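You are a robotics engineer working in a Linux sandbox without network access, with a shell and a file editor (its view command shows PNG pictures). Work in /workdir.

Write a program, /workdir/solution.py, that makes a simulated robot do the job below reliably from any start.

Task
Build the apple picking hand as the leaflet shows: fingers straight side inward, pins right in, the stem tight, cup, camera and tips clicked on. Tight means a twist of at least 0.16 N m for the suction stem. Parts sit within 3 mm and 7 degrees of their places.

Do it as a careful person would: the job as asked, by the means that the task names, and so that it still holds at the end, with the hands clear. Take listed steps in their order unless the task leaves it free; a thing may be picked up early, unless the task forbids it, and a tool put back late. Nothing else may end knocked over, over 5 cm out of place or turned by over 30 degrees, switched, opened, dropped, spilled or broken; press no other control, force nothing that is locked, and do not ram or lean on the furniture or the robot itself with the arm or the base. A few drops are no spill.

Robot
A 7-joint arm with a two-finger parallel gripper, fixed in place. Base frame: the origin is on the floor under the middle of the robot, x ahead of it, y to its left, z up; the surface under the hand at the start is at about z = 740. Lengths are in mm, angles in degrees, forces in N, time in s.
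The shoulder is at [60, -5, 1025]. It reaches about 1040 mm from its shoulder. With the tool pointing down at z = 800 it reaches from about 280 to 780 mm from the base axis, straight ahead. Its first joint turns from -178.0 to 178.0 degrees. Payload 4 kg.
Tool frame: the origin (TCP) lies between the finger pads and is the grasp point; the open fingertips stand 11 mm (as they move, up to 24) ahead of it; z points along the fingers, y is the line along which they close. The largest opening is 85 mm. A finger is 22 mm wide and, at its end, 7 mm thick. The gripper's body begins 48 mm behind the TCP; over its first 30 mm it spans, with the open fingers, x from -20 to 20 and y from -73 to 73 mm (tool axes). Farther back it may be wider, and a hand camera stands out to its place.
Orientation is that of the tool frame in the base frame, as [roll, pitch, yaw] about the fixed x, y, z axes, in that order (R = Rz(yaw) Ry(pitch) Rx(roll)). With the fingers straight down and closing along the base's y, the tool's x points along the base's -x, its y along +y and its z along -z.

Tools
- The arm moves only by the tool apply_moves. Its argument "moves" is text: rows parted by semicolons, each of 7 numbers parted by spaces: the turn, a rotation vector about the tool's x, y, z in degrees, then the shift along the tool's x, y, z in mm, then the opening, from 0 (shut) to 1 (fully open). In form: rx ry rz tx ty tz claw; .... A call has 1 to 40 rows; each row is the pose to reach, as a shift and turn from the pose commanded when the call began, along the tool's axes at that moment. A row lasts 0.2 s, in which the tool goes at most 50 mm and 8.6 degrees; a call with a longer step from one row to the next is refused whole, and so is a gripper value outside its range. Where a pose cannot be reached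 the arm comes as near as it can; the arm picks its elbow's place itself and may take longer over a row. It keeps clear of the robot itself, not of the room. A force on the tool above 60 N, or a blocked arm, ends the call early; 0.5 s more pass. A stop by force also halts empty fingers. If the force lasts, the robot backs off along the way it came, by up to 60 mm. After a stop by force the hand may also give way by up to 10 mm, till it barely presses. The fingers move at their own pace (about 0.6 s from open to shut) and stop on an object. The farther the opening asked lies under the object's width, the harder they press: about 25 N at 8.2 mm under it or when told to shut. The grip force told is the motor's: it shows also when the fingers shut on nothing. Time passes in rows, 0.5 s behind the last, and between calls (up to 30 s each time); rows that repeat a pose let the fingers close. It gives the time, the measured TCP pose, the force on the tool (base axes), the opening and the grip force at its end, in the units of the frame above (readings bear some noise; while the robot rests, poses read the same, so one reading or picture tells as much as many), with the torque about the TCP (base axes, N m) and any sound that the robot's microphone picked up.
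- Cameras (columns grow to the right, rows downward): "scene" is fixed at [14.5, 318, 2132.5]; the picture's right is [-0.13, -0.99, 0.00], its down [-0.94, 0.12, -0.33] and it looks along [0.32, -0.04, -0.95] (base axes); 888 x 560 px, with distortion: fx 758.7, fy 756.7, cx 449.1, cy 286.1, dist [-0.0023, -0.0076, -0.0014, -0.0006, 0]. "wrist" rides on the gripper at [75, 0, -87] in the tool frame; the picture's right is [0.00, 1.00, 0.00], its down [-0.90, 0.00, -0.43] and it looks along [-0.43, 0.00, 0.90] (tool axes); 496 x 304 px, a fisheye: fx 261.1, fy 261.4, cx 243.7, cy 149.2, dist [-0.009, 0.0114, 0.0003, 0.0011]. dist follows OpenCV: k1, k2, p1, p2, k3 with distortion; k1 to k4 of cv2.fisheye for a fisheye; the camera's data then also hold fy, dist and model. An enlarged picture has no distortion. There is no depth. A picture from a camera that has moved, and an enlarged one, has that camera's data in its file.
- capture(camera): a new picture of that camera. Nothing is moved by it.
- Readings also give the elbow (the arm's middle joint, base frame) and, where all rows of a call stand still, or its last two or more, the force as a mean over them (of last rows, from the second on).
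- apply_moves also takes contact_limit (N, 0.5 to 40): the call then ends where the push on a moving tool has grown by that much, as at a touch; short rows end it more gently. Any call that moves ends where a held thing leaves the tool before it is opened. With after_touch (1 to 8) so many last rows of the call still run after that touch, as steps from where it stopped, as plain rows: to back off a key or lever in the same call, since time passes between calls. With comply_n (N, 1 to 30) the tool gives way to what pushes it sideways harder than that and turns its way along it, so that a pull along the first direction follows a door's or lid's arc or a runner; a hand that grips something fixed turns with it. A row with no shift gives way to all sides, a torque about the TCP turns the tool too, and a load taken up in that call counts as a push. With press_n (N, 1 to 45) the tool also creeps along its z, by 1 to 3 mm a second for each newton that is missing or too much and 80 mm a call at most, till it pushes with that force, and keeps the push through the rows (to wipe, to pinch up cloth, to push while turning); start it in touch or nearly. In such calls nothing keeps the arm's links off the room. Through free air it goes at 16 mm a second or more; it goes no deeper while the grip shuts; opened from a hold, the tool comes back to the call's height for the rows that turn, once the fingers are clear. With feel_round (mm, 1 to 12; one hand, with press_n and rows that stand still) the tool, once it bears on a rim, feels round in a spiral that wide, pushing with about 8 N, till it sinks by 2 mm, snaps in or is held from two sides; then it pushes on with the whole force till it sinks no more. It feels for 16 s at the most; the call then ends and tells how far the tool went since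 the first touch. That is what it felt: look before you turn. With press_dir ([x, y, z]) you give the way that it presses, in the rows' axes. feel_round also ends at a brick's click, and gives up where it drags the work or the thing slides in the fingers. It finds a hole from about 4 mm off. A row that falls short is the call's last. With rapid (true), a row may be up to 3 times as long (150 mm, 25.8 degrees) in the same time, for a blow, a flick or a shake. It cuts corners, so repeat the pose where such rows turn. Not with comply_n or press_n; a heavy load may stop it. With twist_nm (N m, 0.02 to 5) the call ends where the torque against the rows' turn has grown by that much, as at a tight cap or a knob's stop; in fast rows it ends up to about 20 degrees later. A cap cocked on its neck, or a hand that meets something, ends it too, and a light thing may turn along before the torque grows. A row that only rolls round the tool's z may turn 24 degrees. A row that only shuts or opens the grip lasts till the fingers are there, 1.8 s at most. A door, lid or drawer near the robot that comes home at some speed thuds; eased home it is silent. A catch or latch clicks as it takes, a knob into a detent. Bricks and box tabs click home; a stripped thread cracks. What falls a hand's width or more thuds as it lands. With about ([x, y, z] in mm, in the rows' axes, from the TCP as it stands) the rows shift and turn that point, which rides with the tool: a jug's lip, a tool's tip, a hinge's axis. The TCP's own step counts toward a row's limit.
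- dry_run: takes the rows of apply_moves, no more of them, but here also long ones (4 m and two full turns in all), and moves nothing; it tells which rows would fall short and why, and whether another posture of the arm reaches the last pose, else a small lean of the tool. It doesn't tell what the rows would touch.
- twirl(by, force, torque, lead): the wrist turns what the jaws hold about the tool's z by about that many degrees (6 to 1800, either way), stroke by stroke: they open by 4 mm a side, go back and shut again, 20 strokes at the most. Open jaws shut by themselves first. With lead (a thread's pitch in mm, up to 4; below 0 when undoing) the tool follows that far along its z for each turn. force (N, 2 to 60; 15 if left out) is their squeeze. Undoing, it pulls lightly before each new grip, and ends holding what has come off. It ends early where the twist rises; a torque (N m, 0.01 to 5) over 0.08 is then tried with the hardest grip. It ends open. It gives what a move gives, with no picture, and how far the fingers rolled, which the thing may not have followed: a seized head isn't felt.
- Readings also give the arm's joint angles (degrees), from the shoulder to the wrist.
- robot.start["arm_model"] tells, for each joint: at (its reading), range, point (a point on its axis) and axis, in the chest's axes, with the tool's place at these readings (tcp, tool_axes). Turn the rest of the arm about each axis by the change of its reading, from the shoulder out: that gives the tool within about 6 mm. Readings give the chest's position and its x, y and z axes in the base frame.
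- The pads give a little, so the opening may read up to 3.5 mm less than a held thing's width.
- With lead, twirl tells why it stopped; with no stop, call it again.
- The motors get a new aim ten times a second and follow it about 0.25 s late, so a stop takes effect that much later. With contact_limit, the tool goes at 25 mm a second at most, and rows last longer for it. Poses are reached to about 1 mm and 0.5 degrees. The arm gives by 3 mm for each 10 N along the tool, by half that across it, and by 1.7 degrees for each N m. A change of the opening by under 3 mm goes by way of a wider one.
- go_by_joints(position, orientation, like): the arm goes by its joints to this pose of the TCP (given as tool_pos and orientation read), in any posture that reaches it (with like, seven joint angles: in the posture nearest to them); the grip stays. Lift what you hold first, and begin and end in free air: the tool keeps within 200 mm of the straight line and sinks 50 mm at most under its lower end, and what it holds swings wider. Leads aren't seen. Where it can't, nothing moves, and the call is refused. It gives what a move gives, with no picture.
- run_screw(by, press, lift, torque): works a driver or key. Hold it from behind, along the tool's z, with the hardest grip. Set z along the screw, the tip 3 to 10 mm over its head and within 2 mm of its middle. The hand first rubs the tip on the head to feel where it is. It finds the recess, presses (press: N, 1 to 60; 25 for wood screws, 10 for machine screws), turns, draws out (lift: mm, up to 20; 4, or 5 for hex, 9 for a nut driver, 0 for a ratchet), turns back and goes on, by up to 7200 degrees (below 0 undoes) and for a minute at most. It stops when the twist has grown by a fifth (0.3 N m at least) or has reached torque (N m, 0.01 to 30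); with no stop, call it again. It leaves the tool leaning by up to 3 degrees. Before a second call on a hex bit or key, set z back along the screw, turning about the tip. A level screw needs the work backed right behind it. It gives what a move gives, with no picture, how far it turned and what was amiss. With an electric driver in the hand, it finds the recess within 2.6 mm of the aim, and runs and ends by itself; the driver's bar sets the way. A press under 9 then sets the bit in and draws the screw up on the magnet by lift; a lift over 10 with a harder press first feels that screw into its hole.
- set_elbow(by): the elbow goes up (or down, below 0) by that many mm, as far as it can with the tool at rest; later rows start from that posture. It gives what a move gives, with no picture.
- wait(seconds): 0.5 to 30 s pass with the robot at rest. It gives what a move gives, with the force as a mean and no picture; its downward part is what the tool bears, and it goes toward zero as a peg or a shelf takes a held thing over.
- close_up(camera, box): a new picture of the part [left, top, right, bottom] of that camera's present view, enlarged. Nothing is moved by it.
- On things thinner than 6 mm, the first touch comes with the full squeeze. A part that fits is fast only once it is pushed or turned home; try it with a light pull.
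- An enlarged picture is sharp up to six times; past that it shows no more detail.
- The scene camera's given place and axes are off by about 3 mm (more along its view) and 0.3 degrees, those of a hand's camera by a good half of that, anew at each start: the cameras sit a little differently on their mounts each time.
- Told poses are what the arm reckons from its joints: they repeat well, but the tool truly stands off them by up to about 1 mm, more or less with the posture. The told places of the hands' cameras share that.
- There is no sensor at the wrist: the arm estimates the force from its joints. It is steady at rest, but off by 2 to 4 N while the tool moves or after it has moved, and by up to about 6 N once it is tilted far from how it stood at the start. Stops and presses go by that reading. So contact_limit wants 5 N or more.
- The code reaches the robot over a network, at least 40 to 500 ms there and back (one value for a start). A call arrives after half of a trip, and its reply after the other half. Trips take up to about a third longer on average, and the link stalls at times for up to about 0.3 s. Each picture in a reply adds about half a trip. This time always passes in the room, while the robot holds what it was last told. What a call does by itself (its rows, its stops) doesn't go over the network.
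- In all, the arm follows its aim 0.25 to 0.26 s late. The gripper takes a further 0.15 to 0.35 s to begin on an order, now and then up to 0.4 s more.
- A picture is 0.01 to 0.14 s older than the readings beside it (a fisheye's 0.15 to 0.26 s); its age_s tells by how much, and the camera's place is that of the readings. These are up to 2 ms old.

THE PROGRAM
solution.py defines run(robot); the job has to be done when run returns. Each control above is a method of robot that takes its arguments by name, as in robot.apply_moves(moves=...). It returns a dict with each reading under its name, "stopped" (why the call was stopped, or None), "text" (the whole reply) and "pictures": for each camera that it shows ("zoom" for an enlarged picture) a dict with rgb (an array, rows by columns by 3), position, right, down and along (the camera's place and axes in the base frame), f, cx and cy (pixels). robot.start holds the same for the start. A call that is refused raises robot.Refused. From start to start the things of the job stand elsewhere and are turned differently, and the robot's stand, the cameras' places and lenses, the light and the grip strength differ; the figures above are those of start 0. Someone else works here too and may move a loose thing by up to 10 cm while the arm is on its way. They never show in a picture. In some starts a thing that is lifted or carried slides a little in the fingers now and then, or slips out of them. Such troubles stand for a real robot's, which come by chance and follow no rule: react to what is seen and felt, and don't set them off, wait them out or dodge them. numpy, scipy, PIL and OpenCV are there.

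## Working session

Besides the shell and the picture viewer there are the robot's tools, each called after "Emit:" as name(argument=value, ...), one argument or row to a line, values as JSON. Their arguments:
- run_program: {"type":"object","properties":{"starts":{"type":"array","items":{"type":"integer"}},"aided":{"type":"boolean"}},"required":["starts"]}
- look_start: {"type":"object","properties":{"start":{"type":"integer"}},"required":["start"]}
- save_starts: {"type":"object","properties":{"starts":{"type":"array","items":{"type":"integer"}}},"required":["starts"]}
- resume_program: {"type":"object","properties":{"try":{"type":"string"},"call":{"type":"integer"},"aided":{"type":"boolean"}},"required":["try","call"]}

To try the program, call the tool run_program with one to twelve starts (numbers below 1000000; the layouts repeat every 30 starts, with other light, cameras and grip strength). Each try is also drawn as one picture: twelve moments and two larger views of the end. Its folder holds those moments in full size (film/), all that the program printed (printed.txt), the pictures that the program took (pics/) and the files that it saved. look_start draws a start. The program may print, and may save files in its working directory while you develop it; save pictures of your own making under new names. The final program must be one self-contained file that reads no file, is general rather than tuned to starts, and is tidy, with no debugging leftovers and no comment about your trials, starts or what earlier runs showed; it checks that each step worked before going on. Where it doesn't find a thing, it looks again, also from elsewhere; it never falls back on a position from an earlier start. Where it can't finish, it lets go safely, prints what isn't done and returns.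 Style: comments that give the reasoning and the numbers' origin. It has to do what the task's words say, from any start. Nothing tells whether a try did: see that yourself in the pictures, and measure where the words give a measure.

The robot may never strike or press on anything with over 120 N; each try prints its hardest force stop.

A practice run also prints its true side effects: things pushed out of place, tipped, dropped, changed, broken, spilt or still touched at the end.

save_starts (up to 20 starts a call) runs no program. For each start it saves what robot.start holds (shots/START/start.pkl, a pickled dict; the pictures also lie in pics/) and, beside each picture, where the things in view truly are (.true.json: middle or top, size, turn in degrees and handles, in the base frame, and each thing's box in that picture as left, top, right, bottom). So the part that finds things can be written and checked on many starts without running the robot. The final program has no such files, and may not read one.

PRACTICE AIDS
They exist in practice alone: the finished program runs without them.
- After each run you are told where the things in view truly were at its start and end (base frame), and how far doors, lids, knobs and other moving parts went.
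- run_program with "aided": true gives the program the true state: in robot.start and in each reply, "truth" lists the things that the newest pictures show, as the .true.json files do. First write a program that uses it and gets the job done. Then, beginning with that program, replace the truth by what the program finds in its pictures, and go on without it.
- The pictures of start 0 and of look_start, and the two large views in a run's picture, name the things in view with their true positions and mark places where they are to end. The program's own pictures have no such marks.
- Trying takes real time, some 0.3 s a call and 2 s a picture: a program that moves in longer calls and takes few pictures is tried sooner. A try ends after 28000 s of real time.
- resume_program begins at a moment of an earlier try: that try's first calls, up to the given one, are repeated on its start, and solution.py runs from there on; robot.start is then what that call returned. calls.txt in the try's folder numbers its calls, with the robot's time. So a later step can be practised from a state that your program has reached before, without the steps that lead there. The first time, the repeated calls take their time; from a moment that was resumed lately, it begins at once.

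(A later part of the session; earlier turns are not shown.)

```bash
cd /workdir/dev; cat lg.sh; cat src/50_arm.py
```

```text
#!/bin/bash
# lg.sh RUN FROM TO : log lines between calls ; lg.sh RUN : summary
d=$(ls -d /workdir/runs/*$1 | tail -1)
if [ -z "$2" ]; then awk '/^  /{n=$1} /^(TUMBLED|FAULT|HELD|DRAW|INSERT|INSPECT|SAY|PALM False)/{print n, $0}' $d/log.txt | tr -s ' ' | cut -c1-150
else awk -v a=$2 -v b=$3 '/^  /{n=$1} n>=a&&n<=b' $d/log.txt | tr -s ' ' | sed "s/'//g; s/apply {moves: /mv{/; s/contact_limit/cl/; s/stopped in row \([0-9]*\): the force on the tool changed.*/CONTACT \1/; s/close_up {camera: \([a-z]*\), box: \[\([0-9]*\).*/pic \1 \2/; s/,//g" | cut -c1-${W:-190}; fi


# --------------------------------------------------------------------------------------
# The arm.
# --------------------------------------------------------------------------------------
SHOULDER = np.array([60.0, 0.0, 1025.0])
UPPER_ARM, FOREARM, HAND = 420.8, 314.4, 309.5      # between the joints, from the arm model
FULL_OPENING = 85.0
GIVE = np.array([0.15, 0.15, 0.3])                  # mm per N along the tool's axes, as told
OUTWARD_DOWN = frame(-Y, -Z, np.zeros(3))           # fingers down, camera away from the robot
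WIDE = (104, 10, 384, 290)                          # boxes of the hand camera: the surroundings,
NEAR = (144, 60, 344, 260)                          # and the held part with its seat


class Trouble(Exception):
    """A step didn't go as planned; a fresh look and another try may mend it."""


class Failure(Exception):
    """The job can't go on."""


def wrist_of(poses):
    """The wrist's centre as seen from the shoulder."""
    return poses[..., :3, 3] - HAND * poses[..., :3, 2] - SHOULDER


def twist(poses, axis, zero):
    """How far the tool is rolled from direction zero once its z is swung onto axis."""
    x, z = poses[..., :3, 0], poses[..., :3, 2]
    x = x - (z + axis) * (dot(x, axis) / (1.000001 + dot(z, axis)))[..., None]
    return np.degrees(np.arctan2(dot(x, np.cross(zero, axis)), dot(x, zero)))


def outward(points):
    return unit((points - SHOULDER) * (1, 1, 0))


def roll_of(poses):
    """The camera's bearing: 0 is away from the robot. The last joint can't take it through 180."""
    return twist(poses, -Z, outward(poses[..., :3, 3]))


def upright_tool(point, roll):
    return shift(point) @ turn(Z * (heading(point - SHOULDER) + roll)) @ OUTWARD_DOWN


def strain(poses):
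    """How awkward tool poses are for the arm with its elbow up; infinite near a joint's limit."""
    z, wrist = poses[..., :3, 2], wrist_of(poses)
    span, out = np.linalg.norm(wrist, axis=-1), unit(wrist * (1, 1, 0))
    at_wrist = np.arccos(np.clip((FOREARM ** 2 + span ** 2 - UPPER_ARM ** 2) / (2 * FOREARM * span), -1, 1))
    dip = (np.arcsin(wrist[..., 2] / span) - at_wrist)[..., None]
    forearm, side = out * np.cos(dip) + Z * np.sin(dip), np.cross(Z, out)
    above = np.cross(forearm, side)
    fifth = np.degrees(np.arctan2(dot(z, side), np.maximum(np.abs(dot(z, above)), 0.3)))
    sixth = np.degrees(np.arccos(np.clip(dot(z, forearm), -1, 1)))
    seventh = np.maximum(np.abs(twist(poses, forearm, above) + fifth), np.abs(roll_of(poses)))
    tilt = np.degrees(np.arccos(np.clip(-z[..., 2], -1, 1)))
    radius = np.linalg.norm(wrist[..., :2], axis=-1)
    cost = np.zeros(span.shape)
    # Each measure: where it begins to cost, the excess that costs 1, and where it is ruled out.
    for measure, easy, dear, limit in ((seventh, 115, 30, 183), (sixth, 100, 8, 113), (tilt, 0, 30, 63),
                                       (span, 685, 20, 724), (-span, -310, 25, -265), (-radius, -250, 30, -200)):
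        cost += np.where(measure > limit, np.inf, (np.maximum(measure - easy, 0) / dear) ** 2)
    return cost


def within_reach(pose):
    """The pose, leant about its TCP as far as it takes to keep the elbow a little bent."""
    side = np.cross(Z, outward(pose[:3, 3]))
    for _ in range(60):
        if np.linalg.norm(wrist_of(pose)) <= 725:
            break
        pose = turn_about(pose[:3, 3], -side) @ pose
    return pose


def crossing(a, b, last_joint):
    """Poses from a (left out) to b that go round the shoulder and never turn the camera past the robot.

    The tool passes through upright halfway, so that the wrist's joints don't wind up over time.
    """
    ends = []
    for pose in (a, b):
        arm = pose[:3, 3] - SHOULDER
        lean = turn_of(turn(-Z * heading(arm)) @ pose @ inverse(turn(Z * roll_of(pose)) @ OUTWARD_DOWN))
        ends.append([heading(arm), np.hypot(*arm[:2]), arm[2], roll_of(pose), *lean])
    ends[0][3] = last_joint + wrap(ends[0][3] - last_joint)     # near 180 only the joint tells the side
    straighten = min(1.0, apart(a, b)[1] / 60)
    way = [a]
    for t in np.linspace(0, 1, 121)[1:]:
        bearing, radius, height, roll, *lean = np.array([1 - t, t]) @ ends
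        lean = np.array(lean) * (1 - straighten * np.sin(np.pi * t))
        way.append(within_reach(shift(SHOULDER) @ turn(Z * bearing) @ shift((radius, 0, height))
                                @ turn(lean) @ turn(Z * roll) @ OUTWARD_DOWN))
    rows = [a]
    for pose, following in zip(way[1:], way[2:]):
        length, angle = apart(rows[-1], following)
        if length > 40 or angle > 7:
            rows += between(rows[-1], pose, 40)
    return (rows + between(rows[-1], b, 40))[1:]


def hand_bodies(tool, opening):
    return [Body(jaws_shape(round(opening)), tool), Body(WRIST, tool)]


LIMB = Shape([lathe((65, -65), (65, UPPER_ARM + 65), sides=12)], spacing=50)


class Arm:
    """The robot in terms of poses. Rows count from the commanded pose, which is kept in aim."""

    def __init__(self, robot):
        self.robot, self.sounds = robot, []
        self.note(robot.start)
        self.aim, self.opening, self.tare = self.pose, min(self.width, FULL_OPENING), self.force
        self.mount = inverse(self.pose) @ self.camera_pose(robot.start['pictures']['wrist'])

    @staticmethod
    def camera_pose(picture):
        pose = shift(picture['position'])
        pose[:3, :3] = Rotation.from_matrix(np.c_[picture['right'], picture['down'], picture['along']]).as_matrix()
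        return pose

    def note(self, reply):
        self.pose = shift(reply['tool_pos'])
        self.pose[:3, :3] = Rotation.from_euler('xyz', reply['orientation'], degrees=True).as_matrix()
        self.width, self.squeeze = reply['grip_width'], reply['finger_force']
        self.force = np.array(reply['ft_force'], float)
        self.joints, self.elbow = np.array(reply['joint angles']), np.array(reply['elbow'])
        if reply.get('heard'):
            self.sounds.append(str(reply['heard']))

    def call(self, control, **arguments):
        try:
            reply = getattr(self.robot, control)(**arguments)
        except self.robot.Refused as refusal:
            raise Trouble(f'{control} was refused: {refusal}') from None
        if 'tool_pos' in reply:
            self.note(reply)
        return reply

    def reckon_aim(self):
        """After the robot has moved by itself: the aim is off the pose by the arm's give under its load."""
        load = (self.force - self.tare) @ self.pose[:3, :3]
        self.aim = self.pose @ shift(-GIVE * load)

    def rows(self, poses):
        steps = [inverse(self.aim) @ pose for pose in poses]
        return ';'.join(' '.join(f'{n:.3f}' for n in (*turn_of(step), *step[:3, 3], self.opening / FULL_OPENING))
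                        for step in steps)

    def follow(self, poses, **limits):
        """Go through the poses, a row each. Gives the reason if the robot stopped short."""
        poses = [*poses, poses[-1]]
        for first in range(0, len(poses), 20):      # 20 rows keep a call's turn under half a turn
            rows = poses[first:first + 20]
            stopped = self.call('apply_moves', moves=self.rows(rows), **limits)['stopped']
            if stopped:
                self.reckon_aim()
                return stopped
            self.aim = rows[-1]
        return None

    def move(self, poses, **limits):
        """Follow poses through free air."""
        stopped = self.follow(poses, **limits)
        if stopped:
            raise Trouble('the arm ' + stopped.split(';')[0])
        # Friction leaves the tool up to 0.5 mm off its aim at random; what is left is my own error.
        length, angle = apart(self.aim, self.pose)
        self.aim, self.tare = blend(self.aim, self.pose, 1.0 if length > 1.5 or angle > 1 else 0.5), self.force

    def go(self, goal, step=25.0, **limits):
        self.move(between(self.aim, goal, step), **limits)

    def grip(self, opening):
        self.opening = float(np.clip(opening, 0, FULL_OPENING))
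        for _ in range(3):      # now and then the gripper begins so late that the call is over
            self.follow([self.aim])
            if abs(self.width - self.opening) < 1.5 or (self.width > self.opening and self.squeeze > 0.6):
                break

    def pinch(self, width):
        """Hold a thing of this width with about 3 N. The squeeze grows by 3 N a mm, as told."""
        self.grip(width - 1.5)
        for _ in range(2):
            if not 2.2 < self.squeeze < 7:
                self.grip(self.opening + np.clip((self.squeeze - 3.5) / 3, -0.8, 0.3))

    def press(self, direction, force, **options):
        """Push along a direction of the base frame, then take the load off without drawing back."""
        self.call('apply_moves', moves=self.rows([self.aim] * 8), press_n=force,
                  press_dir=[float(n) for n in direction @ self.aim[:3, :3]], **options)
        self.reckon_aim()
        pressed = self.pose
        self.follow(between(self.aim, pressed, 5))
        return pressed

    def unwind(self, point):
        """Go by the joints to point, fingers down, in the posture that strain assumes."""
        wrist = wrist_of(upright_tool(point, 0))
        span = np.linalg.norm(wrist)
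        at_shoulder = np.arccos((UPPER_ARM ** 2 + span ** 2 - FOREARM ** 2) / (2 * UPPER_ARM * span))
        second = np.degrees(np.arccos(wrist[2] / span) - at_shoulder)
        fourth = np.degrees(np.arccos((span ** 2 - UPPER_ARM ** 2 - FOREARM ** 2) / (2 * UPPER_ARM * FOREARM)))
        roll = np.clip(self.joints[6], -120, 120)
        angles = Rotation.from_matrix(upright_tool(point, roll)[:3, :3]).as_euler('xyz', degrees=True)
        like = (heading(wrist), second, 0, fourth, 0, 180 - second - fourth, roll)
        self.call('go_by_joints', position=[float(n) for n in point], orientation=[float(n) for n in angles],
                  like=[float(n) for n in like])
        self.aim, self.tare = self.pose, self.force

    @property
    def wound_up(self):
        """Whether the elbow has drifted to one side, or the wrist has turned over."""
        side = unit(np.cross(Z, wrist_of(self.pose)))
        return abs((self.elbow - SHOULDER) @ side) > 120 or abs(self.joints[2]) > 80 or abs(self.joints[4]) > 130

    def hand_view(self, box):
        picture = self.call('close_up', camera='wrist', box=list(box))['pictures']['zoom']
        return View(picture, self.pose @ self.mount, hand_bodies(self.pose, self.width)[:1])

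    def scene_view(self, box):
        picture = self.call('close_up', camera='scene', box=[int(n) for n in box])['pictures']['zoom']
        limbs = [Body(LIMB, shift(self.elbow) @ turn(turn_onto(Z, end - self.elbow)))
                 for end in (SHOULDER, SHOULDER + wrist_of(self.pose))]
        return View(picture, self.camera_pose(picture), hand_bodies(self.pose, self.width) + limbs)

    def calibrate_camera(self):
        """The hand camera sits a few mm off its told place; the pads in its picture show by how much."""
        view = self.hand_view(WIDE)
        view.screens, jaws = [], Body(jaws_shape(round(self.width, 1)), self.pose)
        right, down, along = view.pose[:3, :3].T
        start = view.sweep(jaws.shape, [shift(along * depth) @ jaws.pose for depth in range(-6, 7, 2)],
                           grid(6, 0.4, right, down), [])
        jaws.pose = view.fit(jaws, [], (2, 2, 3, 0.1, 0.1, 0.15), view.pose, start)
        if view.match(jaws, []) < SURE:
            return False
        self.mount = inverse(jaws.pose) @ view.pose
        return True
```

```bash
cd /workdir/dev; for s in 64 66; do echo == $s; ./lg.sh 017_start$s | grep -v "HELD\|INSPECT" | cut -c1-150; done
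```

```text
== 64
31 INSERT air filter -0.17 []
43 TUMBLED suction stem [506. 186. 757.] ('0.70', array([505.5, 185. , 756.7]), 'axis', array([ 0., -0., 1.]), 'low -0.0', False)
59 INSERT suction stem 0.11 []
90 INSERT suction cup 0.0 ['snap']
101 TUMBLED camera [ 753. -135. 756.] ('0.71', array([ 753.7, -136.3, 756.2]), 'axis', array([-0., 0., 1.]), 'low 0.0', False)
108 FAULT camera [ 754. -136. 852.]
111 SAY Trying again, since the camera slipped out of the fingers.
122 TUMBLED camera [771. -33. 759.] None
135 TUMBLED camera [650. 211. 781.] None
143 TUMBLED camera [776. -33. 756.] None
153 TUMBLED camera [770. -36. 759.] None
168 TUMBLED camera [650. 211. 781.] None
178 TUMBLED camera [774. -30. 756.] None
188 TUMBLED camera [770. -33. 759.] None
201 TUMBLED camera [650. 211. 781.] None
211 TUMBLED camera [774. -31. 756.] None
221 TUMBLED camera [770. -36. 759.] None
234 TUMBLED camera [650. 211. 781.] None
242 TUMBLED camera [774. -30. 756.] None
242 SAY FAILED no camera was found
256 FAULT finger [596. 211. 977.]
259 SAY Trying again, since the finger slipped out of the fingers.
270 TUMBLED finger [568. 210. 759.] ('0.92', array([597.1, 210.4, 844.2]), 'axis', array([-0., -0., 1.]), 'low 52.5', True)
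289 INSERT finger 0.78 []
312 INSERT finger 0.72 []
334 INSERT finger -0.04 []
349 DRAW [-0.56 0.04 0.07] 0.83
351 FAULT pin [516. 210. 817.]
354 SAY Trying again, since the pin slipped out of the fingers.
365 TUMBLED pin [576. 207. 760.] ('0.92', array([591.3, 206.9, 747.7]), 'axis', array([-0.99, -0.03, -0.1 ]), 'low 0.7', False)
376 PALM False [649.26 210.76 790.74 -0. 0. 0.2 ] seen 0.00 match 0.00
393 PALM False [649.26 210.76 790.74 -0. 0. 0.2 ] seen 0.09 match 0.88
398 INSERT pin -4.79 []
399 SAY Trying again, since the pin did not go in.
400 SAY Trying again, since the pin slipped out of the fingers.
410 TUMBLED pin [674. 165. 759.] ('0.76', array([682.7, 151.4, 786.4]), 'axis', array([0.07, 0.01, 1. ]), 'low 26.2', False)
424 SAY Trying again, since the arm stopped in row 6: the held thing left the tool.
425 SAY Trying again, since the pin slipped out of the fingers.
435 TUMBLED pin [697. 126. 745.] ('0.78', array([680.8, 153.6, 788.6]), 'axis', array([ 0.58, -0.49, 0.65]), 'low 35.4', False)
445 SAY Trying again, since the jaws did not close on the pin.
454 SAY Trying again, since the hand has no room to take the pin.
460 SAY Trying again, since the hand has no room to take the pin.
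466 SAY Trying again, since the hand has no room to take the pin.
472 SAY Trying again, since the hand has no room to take the pin.
483 SAY Trying again, since the jaws did not close on the pin.
486 SAY Trying again, since the hand has no room to take the pin.
488 SAY Trying again, since the hand has no room to take the pin.
490 SAY Trying again, since the hand has no room to take the pin.
492 SAY Trying again, since the hand has no room to take the pin.
494 SAY Trying again, since the hand has no room to take the pin.
496 SAY Trying again, since the hand has no room to take the pin.
498 SAY Trying again, since the hand has no room to take the pin.
500 SAY Trying again, since the hand has no room to take the pin.
502 SAY Trying again, since the hand has no room to take the pin.
504 SAY Trying again, since the hand has no room to take the pin.
506 SAY Trying again, since the hand has no room to take the pin.
508 SAY Trying again, since the hand has no room to take the pin.
510 SAY Trying again, since the hand has no room to take the pin.
512 SAY Trying again, since the hand has no room to take the pin.
514 SAY Trying again, since the hand has no room to take the pin.
516 SAY Trying again, since the hand has no room to take the pin.
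518 SAY Trying again, since the hand has no room to take the pin.
520 SAY Trying again, since the hand has no room to take the pin.
522 SAY Trying again, since the hand has no room to take the pin.
524 SAY Trying again, since the hand has no room to take the pin.
526 SAY Trying again, since the hand has no room to take the pin.
528 SAY Trying again, since the hand has no room to take the pin.
530 SAY Trying again, since the hand has no room to take the pin.
532 SAY Trying again, since the hand has no room to take the pin.
534 SAY Trying again, since the hand has no room to take the pin.
536 SAY Trying again, since the hand has no room to take the pin.
538 SAY Trying again, since the hand has no room to take the pin.
540 SAY Trying again, since the hand has no room to take the pin.
542 SAY Trying again, since the hand has no room to take the pin.
544 SAY Trying again, since the hand has no room to take the pin.
546 SAY Trying again, since the hand has no room to take the pin.
548 SAY Trying again, since the hand has no room to take the pin.
550 SAY Trying again, since the hand has no room to take the pin.
552 SAY Trying again, since the hand has no room to take the pin.
554 SAY Trying again, since the hand has no room to take the pin.
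556 SAY Trying again, since the hand has no room to take the pin.
558 SAY Trying again, since the hand has no room to take the pin.
560 SAY Trying again, since the hand has no room to take the pin.
562 SAY Trying again, since the hand has no room to take the pin.
564 SAY Trying again, since the hand has no room to take the pin.
566 SAY Trying again, since the hand has no room to take the pin.
568 SAY Trying again, since the hand has no room to take the pin.
570 SAY Trying again, since the hand has no room to take the pin.
572 SAY Trying again, since the hand has no room to take the pin.
574 SAY Trying again, since the hand has no room to take the pin.
576 SAY Trying again, since the hand has no room to take the pin.
578 SAY Trying again, since the hand has no room to take the pin.
580 SAY Trying again, since the hand has no room to take the pin.
582 SAY Trying again, since the hand has no room to take the pin.
584 SAY Trying again, since the hand has no room to take the pin.
584 SAY FAILED the pin could not be fitted
601 INSERT finger tip 0.0 ['snap']
614 FAULT finger tip [613. 290. 819.]
617 SAY Trying again, since the finger tip slipped out of the fingers.
630 SAY Trying again, since the arm stopped in row 17: the held thing left the tool.
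631 SAY Trying again, since the finger tip slipped out of the fingers.
641 SAY Trying again, since the finger tip is no longer where it was.
664 INSERT finger tip 0.0 ['snap']
684 INSERT finger tip 0.0 ['snap']
687 SAY The hand is built.
689 SAY calls 689 sim 1804.6 real 2165
== 66
20 FAULT air filter [418. 193. 919.]
23 SAY Trying again, since the air filter slipped out of the fingers.
38 PALM False [550.47 159.71 791.44 -0. -0. -0.01] seen 0.00 match 0.00
53 SAY Trying again, since the jaws did not close on the air filter.
67 SAY Trying again, since the jaws did not close on the air filter.
81 SAY Trying again, since the jaws did not close on the air filter.
92 SAY Trying again, since the jaws did not close on the air filter.
104 SAY Trying again, since the jaws did not close on the air filter.
131 SAY Trying again, since the jaws did not close on the air filter.
154 INSERT air filter 0.23 []
167 FAULT suction stem [408. 75. 863.]
170 SAY Trying again, since the suction stem slipped out of the fingers.
180 TUMBLED suction stem [525. 63. 759.] None
195 TUMBLED suction stem [550. 160. 782.] None
203 TUMBLED suction stem [633. 378. 753.] None
211 TUMBLED suction stem [590. 26. 761.] ('0.62', array([527.8, 64.7, 770. ]), 'axis', array([0.22, 0.02, 0.98]), 'low 9.5', False)
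222 SAY Trying again, since the jaws did not close on the suction stem.
233 SAY Trying again, since the jaws did not close on the suction stem.
247 SAY Trying again, since the jaws did not close on the suction stem.
258 SAY Trying again, since the jaws did not close on the suction stem.
269 SAY Trying again, since the jaws did not close on the suction stem.
280 SAY Trying again, since the jaws did not close on the suction stem.
291 SAY Trying again, since the jaws did not close on the suction stem.
300 TUMBLED suction stem [531. 62. 770.] None
318 INSERT suction stem 2.24 []
349 INSERT suction cup 0.0 ['snap']
362 FAULT camera [596. 159. 879.]
365 SAY Trying again, since the camera slipped out of the fingers.
381 TUMBLED camera [551. 160. 782.] None
389 TUMBLED camera [630. 158. 757.] None
404 TUMBLED camera [551. 160. 782.] ('0.62', array([597.2, 167.6, 822.4]), 'axis', array([-0.24, -0.35, -0.9 ]), 'low 64.6', False)
418 PALM False [550.92 159.55 791.44 -0. -0. -0.08] seen 0.00 match 0.00
430 TUMBLED camera [474. -64. 756.] ('0.80', array([474.1, -65. , 752.6]), 'axis', array([0.29, 0.96, 0.01]), 'low -0.6', False)
440 PALM False [550.92 159.55 791.44 -0. -0. -0.08] seen 0.13 match 0.17
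445 INSERT camera 0.0 ['snap']
469 INSERT finger 1.56 []
491 INSERT finger 1.97 []
514 INSERT finger 0.41 []
530 DRAW [-1.54 0.26 1.01] 0.71
538 INSERT pin -0.64 []
553 DRAW [-0.58 -0.34 -0.06] 0.79
561 INSERT pin 0.08 []
577 DRAW [-0.76 -0.36 0.06] 0.90
579 FAULT pin [618. 108. 955.]
582 SAY Trying again, since the pin slipped out of the fingers.
587 SAY Trying again, since the hand has no room to take the pin.
589 SAY Trying again, since the hand has no room to take the pin.
591 SAY Trying again, since the hand has no room to take the pin.
593 SAY Trying again, since the hand has no room to take the pin.
595 SAY Trying again, since the hand has no room to take the pin.
597 SAY Trying again, since the hand has no room to take the pin.
599 SAY Trying again, since the hand has no room to take the pin.
601 SAY Trying again, since the hand has no room to take the pin.
603 SAY Trying again, since the hand has no room to take the pin.
605 SAY Trying again, since the hand has no room to take the pin.
607 SAY Trying again, since the hand has no room to take the pin.
609 SAY Trying again, since the hand has no room to take the pin.
611 SAY Trying again, since the hand has no room to take the pin.
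613 SAY Trying again, since the hand has no room to take the pin.
615 SAY Trying again, since the hand has no room to take the pin.
617 SAY Trying again, since the hand has no room to take the pin.
619 SAY Trying again, since the hand has no room to take the pin.
621 SAY Trying again, since the hand has no room to take the pin.
623 SAY Trying again, since the hand has no room to take the pin.
625 SAY Trying again, since the hand has no room to take the pin.
627 SAY Trying again, since the hand has no room to take the pin.
629 SAY Trying again, since the hand has no room to take the pin.
631 SAY Trying again, since the hand has no room to take the pin.
633 SAY Trying again, since the hand has no room to take the pin.
635 SAY Trying again, since the hand has no room to take the pin.
637 SAY Trying again, since the hand has no room to take the pin.
639 SAY Trying again, since the hand has no room to take the pin.
641 SAY Trying again, since the hand has no room to take the pin.
643 SAY Trying again, since the hand has no room to take the pin.
645 SAY Trying again, since the hand has no room to take the pin.
647 SAY Trying again, since the hand has no room to take the pin.
649 SAY Trying again, since the hand has no room to take the pin.
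651 SAY Trying again, since the hand has no room to take the pin.
653 SAY Trying again, since the hand has no room to take the pin.
655 SAY Trying again, since the hand has no room to take the pin.
657 SAY Trying again, since the hand has no room to take the pin.
671 SAY Trying again, since the jaws did not close on the pin.
676 SAY Trying again, since the hand has no room to take the pin.
678 SAY Trying again, since the hand has no room to take the pin.
680 SAY Trying again, since the hand has no room to take the pin.
682 SAY Trying again, since the hand has no room to take the pin.
684 SAY Trying again, since the hand has no room to take the pin.
686 SAY Trying again, since the hand has no room to take the pin.
688 SAY Trying again, since the hand has no room to take the pin.
690 SAY Trying again, since the hand has no room to take the pin.
692 SAY Trying again, since the hand has no room to take the pin.
694 SAY Trying again, since the hand has no room to take the pin.
696 SAY Trying again, since the hand has no room to take the pin.
698 SAY Trying again, since the hand has no room to take the pin.
700 SAY Trying again, since the hand has no room to take the pin.
705 SAY Trying again, since the hand has no room to take the pin.
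707 SAY Trying again, since the hand has no room to take the pin.
709 SAY Trying again, since the hand has no room to take the pin.
711 SAY Trying again, since the hand has no room to take the pin.
713 SAY Trying again, since the hand has no room to take the pin.
715 SAY Trying again, since the hand has no room to take the pin.
717 SAY Trying again, since the hand has no room to take the pin.
717 SAY FAILED the pin could not be fitted
727 FAULT finger tip [462. 262. 900.]
730 SAY Trying again, since the finger tip slipped out of the fingers.
749 INSERT finger tip 0.0 ['snap']
760 TUMBLED finger tip [602. 226. 749.] ('0.98', array([599.9, 229.5, 748.3]), 'axis', array([-0.42, 0.91, -0.05]), 'low -0.8', False)
769 FAULT finger tip [600. 229. 980.]
772 SAY Trying again, since the finger tip slipped out of the fingers.
788 TUMBLED finger tip [551. 160. 782.] None
796 TUMBLED finger tip [633. 378. 753.] None
804 TUMBLED finger tip [589. 23. 761.] None
814 TUMBLED finger tip [ 551. -170. 751.] None
857 INSERT finger tip 0.0 ['snap']
875 TUMBLED finger tip [551. 160. 782.] None
883 TUMBLED finger tip [633. 378. 753.] None
891 TUMBLED finger tip [590. 22. 762.] None
901 TUMBLED finger tip [ 550. -168. 751.] None
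928 SAY FAILED no finger tip was found
929 SAY The hand is built.
930 SAY calls 930 sim 2010.8 real 2218
```

```bash
cd /workdir/dev; cat > lg.sh <<'EOF'
#!/bin/bash
# lg.sh RUN FROM TO : log lines between calls ; lg.sh RUN : summary
d=$(ls -d /workdir/runs/*$1 | tail -1)
if [ -z "$2" ]; then awk -v P="${P:-TUMBLED|FAULT|DRAW|INSERT|SAY|RAKE}" '/^  /{n=$1} $0 ~ "^(" P ")" {if ($0==last) c++; else {if (c) print "   x" c+1; c=0; print n, $0}; last=$0}' $d/log.txt | tr -s ' ' | sed "s/Trying again, since //; s/array//g; s/[',()]//g" | cut -c1-130
else awk -v a=$2 -v b=$3 '/^  /{n=$1} n>=a&&n<=b' $d/log.txt | tr -s ' ' | sed "s/'//g; s/apply {moves: /mv{/; s/contact_limit/cl/; s/stopped in row \([0-9]*\): the force on the tool changed.*/CONTACT \1/; s/close_up {camera: \([a-z]*\), box: \[\([0-9]*\).*/pic \1 \2/; s/,//g; s/ q \[[^]]*\]//" | cut -c1-${W:-190}; fi
EOF
for s in 60 61 62 63 65 67; do echo == $s; ./lg.sh 017_start$s | grep -v "None$" ; done; echo; grep -c "left the tool" ../runs/0{0,1}[0-6]*/log.txt ../runs/00[789]*/log.txt 2>/dev/null | grep -v ":0"
```

```text
== 60
18 FAULT air filter [561. 83. 917.]
21 SAY the air filter slipped out of the fingers.
26 SAY the hand has no room to take the air filter.
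 x5
56 SAY the air filter is no longer where it was.
74 SAY the arm stopped in row 5: the held thing left the tool.
75 SAY the air filter slipped out of the fingers.
191 SAY FAILED no air filter was found
200 TUMBLED suction stem [474. 182. 757.] 0.70 [475.6 181.7 755.2] axis [-0.  -0.01 1. ] low -1.8 False
207 FAULT suction stem [550. 310. 905.]
210 SAY the suction stem slipped out of the fingers.
240 INSERT suction stem 0.14 []
264 FAULT suction cup [512. 111. 923.]
267 SAY the suction cup slipped out of the fingers.
288 INSERT suction cup 0.0 [snap]
311 INSERT camera 0.0 [snap]
324 FAULT finger [516. 403. 973.]
327 SAY the finger slipped out of the fingers.
452 INSERT finger 1.09 []
572 SAY FAILED no finger was found
585 DRAW [-0.06 -0.3 -0.02] 0.79
593 INSERT pin 0.16 []
607 DRAW [-2.49 -1.16 0.89] 0.80
610 FAULT pin [612. 414. 928.]
613 SAY the pin slipped out of the fingers.
635 INSERT pin -1.23 []
653 DRAW [-0.61 -1.92 0.15] 0.74
664 INSERT pin -0.99 []
667 SAY The hand is built.
669 SAY calls 669 sim 1708.1 real 2061
== 61
24 INSERT air filter 0.1 []
36 TUMBLED suction stem [479. 127. 757.] 0.70 [478.4 128.2 756.6] axis [-0. -0. 1.] low 0.0 False
43 FAULT suction stem [621. 195. 905.]
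46 SAY the suction stem slipped out of the fingers.
61 TUMBLED suction stem [468. 179. 757.] 0.71 [468.4 179.5 756.6] axis [-0. -0. 1.] low 0.0 False
77 INSERT suction stem -0.02 []
101 FAULT suction cup [558. 64. 901.]
104 SAY the suction cup slipped out of the fingers.
115 TUMBLED suction cup [662. 112. 759.] 0.90 [658.8 112.7 763.2] axis [ 0.48 0.  -0.88] low -1.7 False
151 INSERT suction cup 0.0 [snap]
175 INSERT camera 0.0 [snap]
197 INSERT finger 0.22 []
220 INSERT finger -0.14 []
243 INSERT finger 0.17 []
258 FAULT finger [614. 236. 992.]
261 SAY the finger slipped out of the fingers.
377 SAY FAILED no finger was found
389 DRAW [-0.12 0.26 -0.21] 0.74
392 SAY the jaws did not close on the pin.
405 DRAW [-0.66 -0. 0.05] 0.71
406 FAULT pin [585. 149. 852.]
409 SAY the pin slipped out of the fingers.
437 INSERT pin -0.25 []
484 INSERT pin -0.58 []
502 DRAW [ 0.32 -0.6 -0.02] 0.72
504 FAULT pin [661. 146. 956.]
507 SAY the pin slipped out of the fingers.
531 INSERT pin -5.24 []
532 SAY the pin did not go in.
533 SAY the pin slipped out of the fingers.
544 TUMBLED pin [677. 256. 759.] 0.76 [680.8 273.1 810.6] axis [ 0.16 -0.24 -0.96] low 50.0 False
558 SAY the arm stopped in row 6: the held thing left the tool.
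559 SAY the pin slipped out of the fingers.
581 TUMBLED pin [687. 290. 745.] 0.69 [690.3 271.2 804.2] axis [ 0.41 0.53 -0.74] low 46.3 False
589 SAY the jaws did not close on the pin.
 x6
667 TUMBLED pin [590. 443. 745.] 0.70 [590.6 442.8 745.1] axis [ 0.88 0.48 -0. ] low 0.0 False
691 SAY the jaws did not close on the pin.
 x2
712 TUMBLED pin [564. 31. 745.] 0.69 [572.2 31.1 745.3] axis [-0.07 -1.  0.01] low 0.2 False
729 INSERT pin -1.67 []
732 SAY The hand is built.
734 SAY calls 734 sim 2015.2 real 1955
== 62
18 FAULT air filter [665. 269. 833.]
21 SAY the air filter slipped out of the fingers.
63 SAY the jaws did not close on the air filter.
 x3
88 SAY the hand has no room to take the air filter.
 x28
142 SAY FAILED the air filter could not be fitted
150 TUMBLED suction stem [524. 130. 757.] 0.72 [525.2 131.2 759.1] axis [-0.01 -0.  1. ] low 1.7 False
166 INSERT suction stem 0.83 []
190 FAULT suction cup [411. 10. 924.]
193 SAY the suction cup slipped out of the fingers.
212 INSERT suction cup 0.0 [snap]
222 TUMBLED camera [462. 75. 757.] 0.75 [462.  74.9 758.4] axis [0.01 0.  1. ] low 1.6 False
230 FAULT camera [463. 75. 919.]
233 SAY the camera slipped out of the fingers.
256 INSERT camera 0.0 [snap]
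269 FAULT finger [611. 390. 994.]
272 SAY the finger slipped out of the fingers.
303 TUMBLED finger [602. 490. 753.] 0.90 [601.3 475.1 804.5] axis [-0. -0. 1.] low 12.3 False
367 INSERT finger 0.07 []
401 TUMBLED finger [602. 490. 753.] 0.65 [583.7 411.2 767.7] axis [-0.99 0.16 0. ] low 14.9 False
422 INSERT finger 0.83 []
436 FAULT finger [603. 523. 931.]
439 SAY the finger slipped out of the fingers.
525 SAY FAILED no finger was found
542 DRAW [-0.47 -0.12 -0.51] 0.69
550 INSERT pin -0.31 []
566 DRAW [ 0.43 -0.38 -0.06] 0.53
569 FAULT pin [663. 315. 908.]
572 SAY the pin slipped out of the fingers.
592 INSERT pin -0.58 []
609 DRAW [-1.95 0.46 1.39] 0.60
611 FAULT pin [622. 109. 880.]
614 SAY the pin slipped out of the fingers.
624 TUMBLED pin [614. 134. 759.] 0.82 [620.2 143.9 751.7] axis [-0.49 -0.7  0.51] low 0.9 False
626 SAY the hand has no room to take the pin.
 x55
734 SAY FAILED the pin could not be fitted
735 SAY The hand is built.
736 SAY calls 736 sim 1703.4 real 2098
== 63
17 FAULT air filter [541. 268. 918.]
20 SAY the air filter slipped out of the fingers.
35 TUMBLED air filter [551. 210. 782.] 0.68 [542.8 238.2 795.9] axis [-0.75 0.66 0.02] low 50.5 False
43 TUMBLED air filter [543. 238. 796.] 0.62 [542.6 237.5 797.6] axis [ 0.71 -0.61 -0.34] low 48.7 False
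43 SAY the hand has no room to take the air filter.
51 TUMBLED air filter [543. 237. 798.] 0.63 [542.7 237.8 795.5] axis [-0.75 0.66 0. ] low 50.3 False
56 SAY the air filter is no longer where it was.
72 TUMBLED air filter [551. 210. 782.] 0.64 [542.5 237.6 797.3] axis [-0.71 0.59 0.37] low 48.2 False
80 TUMBLED air filter [543. 238. 797.] 0.62 [543.1 237.9 796.2] axis [ 0.7  -0.69 -0.17] low 49.1 False
80 SAY the hand has no room to take the air filter.
88 TUMBLED air filter [543. 238. 796.] 0.64 [542.7 237.7 797.9] axis [ 0.73 -0.63 -0.27] low 49.7 False
88 SAY the hand has no room to take the air filter.
96 TUMBLED air filter [543. 238. 798.] 0.70 [542.7 237.7 796. ] axis [ 0.74 -0.67 -0.08] low 49.8 False
96 SAY the hand has no room to take the air filter.
104 TUMBLED air filter [543. 238. 796.] 0.63 [543.1 238.  796. ] axis [-0.78 0.62 -0.11] low 49.6 False
104 SAY the hand has no room to take the air filter.
112 TUMBLED air filter [543. 238. 796.] 0.68 [542.9 237.7 796.1] axis [-0.72 0.68 0.12] low 49.5 False
115 SAY the air filter is no longer where it was.
131 TUMBLED air filter [551. 210. 782.] 0.74 [513.1 160.5 768.3] axis [ 0.49 -0.08 0.87] low 15.3 False
139 TUMBLED air filter [513. 160. 768.] 0.79 [543.1 238.  797.8] axis [-0.75 0.66 -0.07] low 51.9 False
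147 SAY the jaws did not close on the air filter.
156 TUMBLED air filter [543. 238. 798.] 0.68 [561.1 236.2 797.4] axis [-0.86 0.5  -0.07] low 51.5 False
160 SAY the air filter is no longer where it was.
176 TUMBLED air filter [551. 210. 782.] 0.66 [561.5 236.2 797.7] axis [-0.86 0.51 0.02] low 52.4 False
199 TUMBLED air filter [551. 210. 782.] 0.70 [561.5 236.4 797.5] axis [ 0.86 -0.5  0.02] low 52.1 False
222 TUMBLED air filter [551. 210. 782.] 0.70 [561.2 236.1 797.1] axis [-0.87 0.47 -0.16] low 50.1 False
247 TUMBLED air filter [551. 210. 782.] 0.67 [560.8 236.8 799.6] axis [-0.79 0.38 -0.47] low 49.5 False
255 TUMBLED air filter [561. 237. 800.] 0.62 [561.1 236.9 799. ] axis [-0.82 0.29 -0.5 ] low 48.6 False
255 SAY the hand has no room to take the air filter.
280 TUMBLED air filter [551. 210. 782.] 0.69 [560.7 236.7 799.7] axis [ 0.79 -0.36 0.5 ] low 49.4 False
288 TUMBLED air filter [561. 237. 800.] 0.60 [560.9 236.8 798.4] axis [ 0.82 -0.29 0.5 ] low 48.1 False
288 SAY the hand has no room to take the air filter.
296 TUMBLED air filter [561. 237. 798.] 0.62 [561.2 236.9 798.6] axis [ 0.81 -0.28 0.51] low 48.2 False
296 SAY the hand has no room to take the air filter.
304 TUMBLED air filter [561. 237. 799.] 0.62 [561.5 236.  796.7] axis [ 0.84 -0.53 -0.1 ] low 50.4 False
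304 SAY the hand has no room to take the air filter.
312 TUMBLED air filter [562. 236. 797.] 0.64 [561.1 236.9 799. ] axis [-0.82 0.29 -0.49] low 48.8 False
312 SAY the hand has no room to take the air filter.
335 TUMBLED air filter [551. 210. 782.] 0.67 [561.1 236.3 797.4] axis [-0.86 0.5  -0.08] low 51.4 False
358 TUMBLED air filter [551. 210. 782.] 0.72 [561.2 236.  796.8] axis [-0.87 0.49 -0.09] low 50.6 False
366 TUMBLED air filter [561. 236. 797.] 0.62 [561.2 237.  798.7] axis [ 0.8  -0.27 0.54] low 48.0 False
366 SAY the hand has no room to take the air filter.
374 TUMBLED air filter [561. 237. 799.] 0.65 [561.2 237.1 798.7] axis [ 0.82 -0.28 0.5 ] low 48.4 False
374 SAY the hand has no room to take the air filter.
397 TUMBLED air filter [551. 210. 782.] 0.70 [561.2 236.  797.3] axis [ 0.86 -0.5  0.09] low 51.1 False
420 TUMBLED air filter [551. 210. 782.] 0.68 [561.4 236.3 797.1] axis [-0.87 0.5  -0.01] low 51.9 False
428 TUMBLED air filter [561. 236. 797.] 0.65 [561.2 237.1 798.7] axis [ 0.82 -0.28 0.5 ] low 48.3 False
428 SAY the hand has no room to take the air filter.
436 TUMBLED air filter [561. 237. 799.] 0.60 [561.  237.  798.5] axis [-0.82 0.29 -0.5 ] low 48.2 False
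436 SAY the hand has no room to take the air filter.
444 TUMBLED air filter [561. 237. 798.] 0.67 [561.1 237.2 798.8] axis [-0.81 0.29 -0.5 ] low 48.5 False
444 SAY the hand has no room to take the air filter.
452 TUMBLED air filter [561. 237. 799.] 0.63 [561.  237.1 798.5] axis [-0.83 0.3  -0.46] low 48.4 False
452 SAY the hand has no room to take the air filter.
460 TUMBLED air filter [561. 237. 798.] 0.61 [560.8 237.2 799. ] axis [ 0.82 -0.29 0.49] low 48.8 False
460 SAY the hand has no room to take the air filter.
468 TUMBLED air filter [561. 237. 799.] 0.65 [560.7 237.3 798.8] axis [ 0.82 -0.29 0.49] low 48.5 False
468 SAY the hand has no room to take the air filter.
493 TUMBLED air filter [551. 210. 782.] 0.71 [561.3 236.2 797. ] axis [-0.86 0.49 -0.12] low 50.5 False
516 TUMBLED air filter [551. 210. 782.] 0.67 [560.7 236.5 799.1] axis [ 0.76 -0.43 0.48] low 48.9 False
539 TUMBLED air filter [551. 210. 782.] 0.68 [561.4 236.4 797.7] axis [-0.86 0.52 -0.03] low 52.3 False
547 TUMBLED air filter [561. 236. 798.] 0.64 [561.2 237.1 799.1] axis [-0.83 0.31 -0.47] low 49.1 False
547 SAY the hand has no room to take the air filter.
572 TUMBLED air filter [551. 210. 782.] 0.67 [561.6 236.3 797.3] axis [ 0.86 -0.5  -0.02] low 51.9 False
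595 TUMBLED air filter [551. 210. 782.] 0.68 [561.3 236.1 797.1] axis [ 0.87 -0.49 0.07] low 51.1 False
618 TUMBLED air filter [551. 210. 782.] 0.68 [561.  236.8 798.8] axis [ 0.77 -0.36 0.52] low 48.3 False
626 SAY FAILED no air filter was found
635 TUMBLED suction stem [456. 103. 757.] 0.71 [457.1 104.2 758.5] axis [-0.  -0.01 1. ] low 1.3 False
638 SAY the suction stem is no longer where it was.
649 TUMBLED suction stem [505. 125. 757.] 0.69 [504.7 124.1 758.7] axis [-0.01 -0.01 1. ] low 1.4 False
664 INSERT suction stem 2.0 []
695 INSERT suction cup 0.0 [snap]
705 TUMBLED camera [686. -6. 757.] 0.73 [685.3 -5.2 756.7] axis [0. 0. 1.] low 0.0 False
714 FAULT camera [616. 177. 915.]
717 SAY the camera slipped out of the fingers.
771 TUMBLED camera [404. 190. 757.] 0.74 [403.9 190.6 758. ] axis [-0.01 -0.01 1. ] low 1.2 False
786 INSERT camera 0.0 [snap]
799 FAULT finger [555. 403. 952.]
802 SAY the finger slipped out of the fingers.
826 INSERT finger 1.71 []
839 FAULT finger [566. 450. 973.]
842 SAY the finger slipped out of the fingers.
950 INSERT finger 0.75 []
1049 SAY FAILED no finger was found
1064 DRAW [-33.92 0.35 -5.58] 0.83
1067 SAY the pin took its rack along.
1079 DRAW [-0.1 0.96 -0.03] 0.74
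1088 INSERT pin 0.66 []
== 65
17 FAULT air filter [545. 102. 918.]
20 SAY the air filter slipped out of the fingers.
45 TUMBLED air filter [550. 111. 781.] 0.84 [547.3 92.7 803.8] axis [-0.02 0.01 -1. ] low 51.8 False
53 TUMBLED air filter [547. 93. 804.] 0.84 [547.1 92.8 804. ] axis [ 0.01 0.01 -1. ] low 52.0 False
53 SAY the hand has no room to take the air filter.
61 TUMBLED air filter [547. 93. 804.] 0.82 [547.4 92.8 803.8] axis [ 0.  -0.01 1. ] low 51.9 False
64 SAY the air filter is no longer where it was.
89 TUMBLED air filter [550. 111. 781.] 0.87 [547.1 92.8 803.9] axis [-0.  -0.02 1. ] low 51.9 False
91 SAY the hand has no room to take the air filter.
99 TUMBLED air filter [550. 103. 804.] 0.81 [547.3 92.8 804.2] axis [-0.  -0.01 1. ] low 52.2 False
102 SAY the air filter is no longer where it was.
126 TUMBLED air filter [550. 111. 781.] 0.84 [547.4 92.9 803.4] axis [ 0.01 0.02 -1. ] low 51.4 False
134 TUMBLED air filter [547. 93. 803.] 0.82 [547.2 92.7 804.1] axis [-0.01 0.  -1. ] low 52.1 False
134 SAY the hand has no room to take the air filter.
 x3
146 TUMBLED air filter [547. 93. 804.] 0.84 [547.4 92.5 803.6] axis [-0.  -0.01 1. ] low 51.6 False
149 SAY the air filter is no longer where it was.
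175 TUMBLED air filter [550. 111. 781.] 0.82 [547.2 92.7 803.8] axis [ 0.01 0.01 -1. ] low 51.8 False
183 TUMBLED air filter [547. 93. 804.] 0.83 [547.4 92.8 803.8] axis [ 0.  -0.01 1. ] low 51.8 False
186 SAY the air filter is no longer where it was.
210 TUMBLED air filter [550. 111. 781.] 0.83 [547.3 92.7 803.7] axis [ 0.  0.02 -1. ] low 51.7 False
212 SAY the hand has no room to take the air filter.
220 TUMBLED air filter [550. 103. 804.] 0.78 [547.3 93.1 804.2] axis [-0.01 -0.01 -1. ] low 52.3 False
220 SAY the hand has no room to take the air filter.
228 TUMBLED air filter [547. 93. 804.] 0.82 [547.3 92.7 803.9] axis [ 0. 0. -1.] low 52.0 False
228 SAY the hand has no room to take the air filter.
236 TUMBLED air filter [547. 93. 804.] 0.84 [547.5 92.7 803.5] axis [-0.01 -0.  -1. ] low 51.6 False
236 SAY the hand has no room to take the air filter.
244 TUMBLED air filter [547. 93. 804.] 0.82 [547.1 92.5 803.6] axis [-0.01 0.  -1. ] low 51.6 False
244 SAY the hand has no room to take the air filter.
252 TUMBLED air filter [547. 93. 804.] 0.82 [547.2 92.9 804. ] axis [-0. 0. 1.] low 52.0 False
256 SAY the air filter is no longer where it was.
281 TUMBLED air filter [550. 111. 781.] 0.84 [547.3 92.6 803.8] axis [-0.  -0.02 1. ] low 51.8 False
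283 SAY the hand has no room to take the air filter.
291 TUMBLED air filter [550. 103. 804.] 0.79 [547.5 92.8 804.2] axis [-0.01 0.01 1. ] low 52.3 False
295 SAY the air filter is no longer where it was.
320 TUMBLED air filter [550. 111. 781.] 0.82 [547.4 92.7 803.6] axis [ 0.01 -0.  1. ] low 51.6 False
328 TUMBLED air filter [547. 93. 804.] 0.83 [547.1 92.7 803.5] axis [ 0. -0. -1.] low 51.6 False
328 SAY the hand has no room to take the air filter.
336 TUMBLED air filter [547. 93. 804.] 0.84 [547.1 92.7 804. ] axis [-0. 0. -1.] low 52.1 False
336 SAY the hand has no room to take the air filter.
 x2
346 TUMBLED air filter [551. 102. 804.] 0.78 [547.4 92.8 804.2] axis [-0.  -0.01 -1. ] low 52.3 False
346 SAY the hand has no room to take the air filter.
354 TUMBLED air filter [547. 93. 804.] 0.82 [547.2 92.8 803.5] axis [ 0. -0. 1.] low 51.6 False
357 SAY the air filter is no longer where it was.
382 TUMBLED air filter [550. 111. 781.] 0.82 [547.2 92.8 803.8] axis [-0.01 0.01 -1. ] low 51.8 False
390 TUMBLED air filter [547. 93. 804.] 0.83 [547.1 92.8 803.7] axis [0.01 0.  1. ] low 51.8 False
394 SAY the air filter is no longer where it was.
419 TUMBLED air filter [550. 111. 781.] 0.83 [547.4 92.7 803.7] axis [-0.  0.01 -1. ] low 51.7 False
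421 SAY the hand has no room to take the air filter.
429 TUMBLED air filter [551. 102. 804.] 0.77 [547.2 92.9 803.8] axis [-0.01 -0.01 -1. ] low 51.9 False
429 SAY the hand has no room to take the air filter.
437 TUMBLED air filter [547. 93. 804.] 0.81 [547.2 92.8 803.7] axis [-0.01 0.  -1. ] low 51.7 False
437 SAY the hand has no room to take the air filter.
 x2
447 TUMBLED air filter [550. 103. 804.] 0.79 [547.1 92.9 804.3] axis [ 0. 0. -1.] low 52.4 False
447 SAY the hand has no room to take the air filter.
455 TUMBLED air filter [547. 93. 804.] 0.84 [547.2 92.7 803.7] axis [-0.01 -0.  1. ] low 51.7 False
458 SAY the air filter is no longer where it was.
484 TUMBLED air filter [550. 111. 781.] 0.83 [547.4 92.9 803.8] axis [-0.  -0.01 1. ] low 51.8 False
492 TUMBLED air filter [547. 93. 804.] 0.79 [547.3 92.7 803.6] axis [-0.02 -0.  -1. ] low 51.6 False
492 SAY the hand has no room to take the air filter.
500 TUMBLED air filter [547. 93. 804.] 0.82 [547.3 92.7 803.9] axis [-0.01 0.  -1. ] low 52.0 False
500 SAY the hand has no room to take the air filter.
 x2
510 TUMBLED air filter [551. 102. 804.] 0.79 [547.3 92.9 803.9] axis [-0.  -0.01 -1. ] low 52.0 False
510 SAY the hand has no room to take the air filter.
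510 SAY FAILED the air filter could not be fitted
519 TUMBLED suction stem [357. 58. 757.] 0.69 [358.3 58.8 756.9] axis [0. 0. 1.] low -0.0 False
533 INSERT suction stem -0.06 []
564 INSERT suction cup 0.0 [snap]
580 FAULT camera [600. 111. 861.]
583 SAY the camera slipped out of the fingers.
654 TUMBLED camera [445. -84. 756.] 0.75 [444.8 -86.  756.4] axis [-0. 0. 1.] low -0.0 False
669 INSERT camera 0.0 [snap]
691 INSERT finger 1.93 []
714 INSERT finger 0.65 []
727 FAULT finger [619. 353. 997.]
730 SAY the finger slipped out of the fingers.
977 INSERT finger 0.95 []
1003 INSERT finger 1.51 []
1018 DRAW [-0.18 0.15 0.23] 0.77
1020 FAULT pin [421. 111. 840.]
1023 SAY the pin slipped out of the fingers.
1042 INSERT pin -0.46 []
1058 DRAW [-37.52 0.27 -0.98] 0.80
1061 SAY the pin took its rack along.
1072 DRAW [-0.05 -0.01 -0.04] 0.76
1081 INSERT pin -0.61 []
== 67
27 FAULT air filter [663. -38. 832.]
30 SAY the air filter slipped out of the fingers.
80 SAY the jaws did not close on the air filter.
 x4
299 SAY FAILED no air filter was found
308 TUMBLED suction stem [738. 29. 757.] 0.69 [739.  28.2 757.3] axis [-0. 0. 1.] low 0.0 False
315 FAULT suction stem [665. 56. 906.]
318 SAY the suction stem slipped out of the fingers.
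329 TUMBLED suction stem [662. 134. 757.] 0.62 [672.8 97.  837.2] axis [-0.03 -0.04 1. ] low 79.1 False
347 INSERT suction stem 3.3 []
389 SAY the suction stem stands 8.0 mm proud and leans by 3 degrees.
403 TUMBLED suction stem [665. 89. 759.] 0.65 [651.3 59.4 846.2] axis [-0.  -0.01 1. ] low 88.6 False
421 INSERT suction stem 3.83 []
465 SAY the suction stem stands 9.1 mm proud and leans by 4 degrees.
479 TUMBLED suction stem [665. 90. 759.] 0.63 [651.3 61.1 845.5] axis [0.08 0.07 0.99] low 86.6 False
499 INSERT suction stem 5.27 []
500 SAY the suction stem did not go in.
511 INSERT suction stem 5.61 []
512 SAY the suction stem did not go in.
521 INSERT suction stem 5.62 []
522 SAY the suction stem did not go in.
540 TUMBLED suction stem [ 380. -138. 757.] 0.78 [ 380.  -139.4 756.1] axis [ 0.02 -0.  -1. ] low -1.3 False
566 TUMBLED suction stem [ 370. -153. 758.] 0.78 [ 359.6 -161.  752.1] axis [-0.2  -0.65 -0.74] low -2.8 False
596 SAY the suction stem slipped out of the fingers.
606 TUMBLED suction stem [ 532. -223. 757.] 0.73 [ 531.9 -222.6 756.6] axis [-0. 0. 1.] low -0.7 False
620 INSERT suction stem -0.57 []
644 FAULT suction cup [629. -83. 923.]
647 SAY the suction cup slipped out of the fingers.
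666 INSERT suction cup 0.0 [snap]
685 INSERT camera 0.0 [snap]
698 FAULT finger [713. 251. 994.]
701 SAY the finger slipped out of the fingers.
733 TUMBLED finger [735. 203. 753.] 0.88 [738.1 197.6 804.3] axis [-0. -0. 1.] low 11.9 False
816 INSERT finger -1.86 []
931 FAULT finger [621. 72. 995.]
934 SAY the finger slipped out of the fingers.
1056 INSERT finger 0.04 []

../runs/014_start1/log.txt:2
../runs/014_start4/log.txt:1
../runs/014_start5/log.txt:1
../runs/014_start7/log.txt:2
../runs/014_start9/log.txt:3
../runs/015_start10/log.txt:6
../runs/015_start12/log.txt:1
../runs/015_start7/log.txt:1
```

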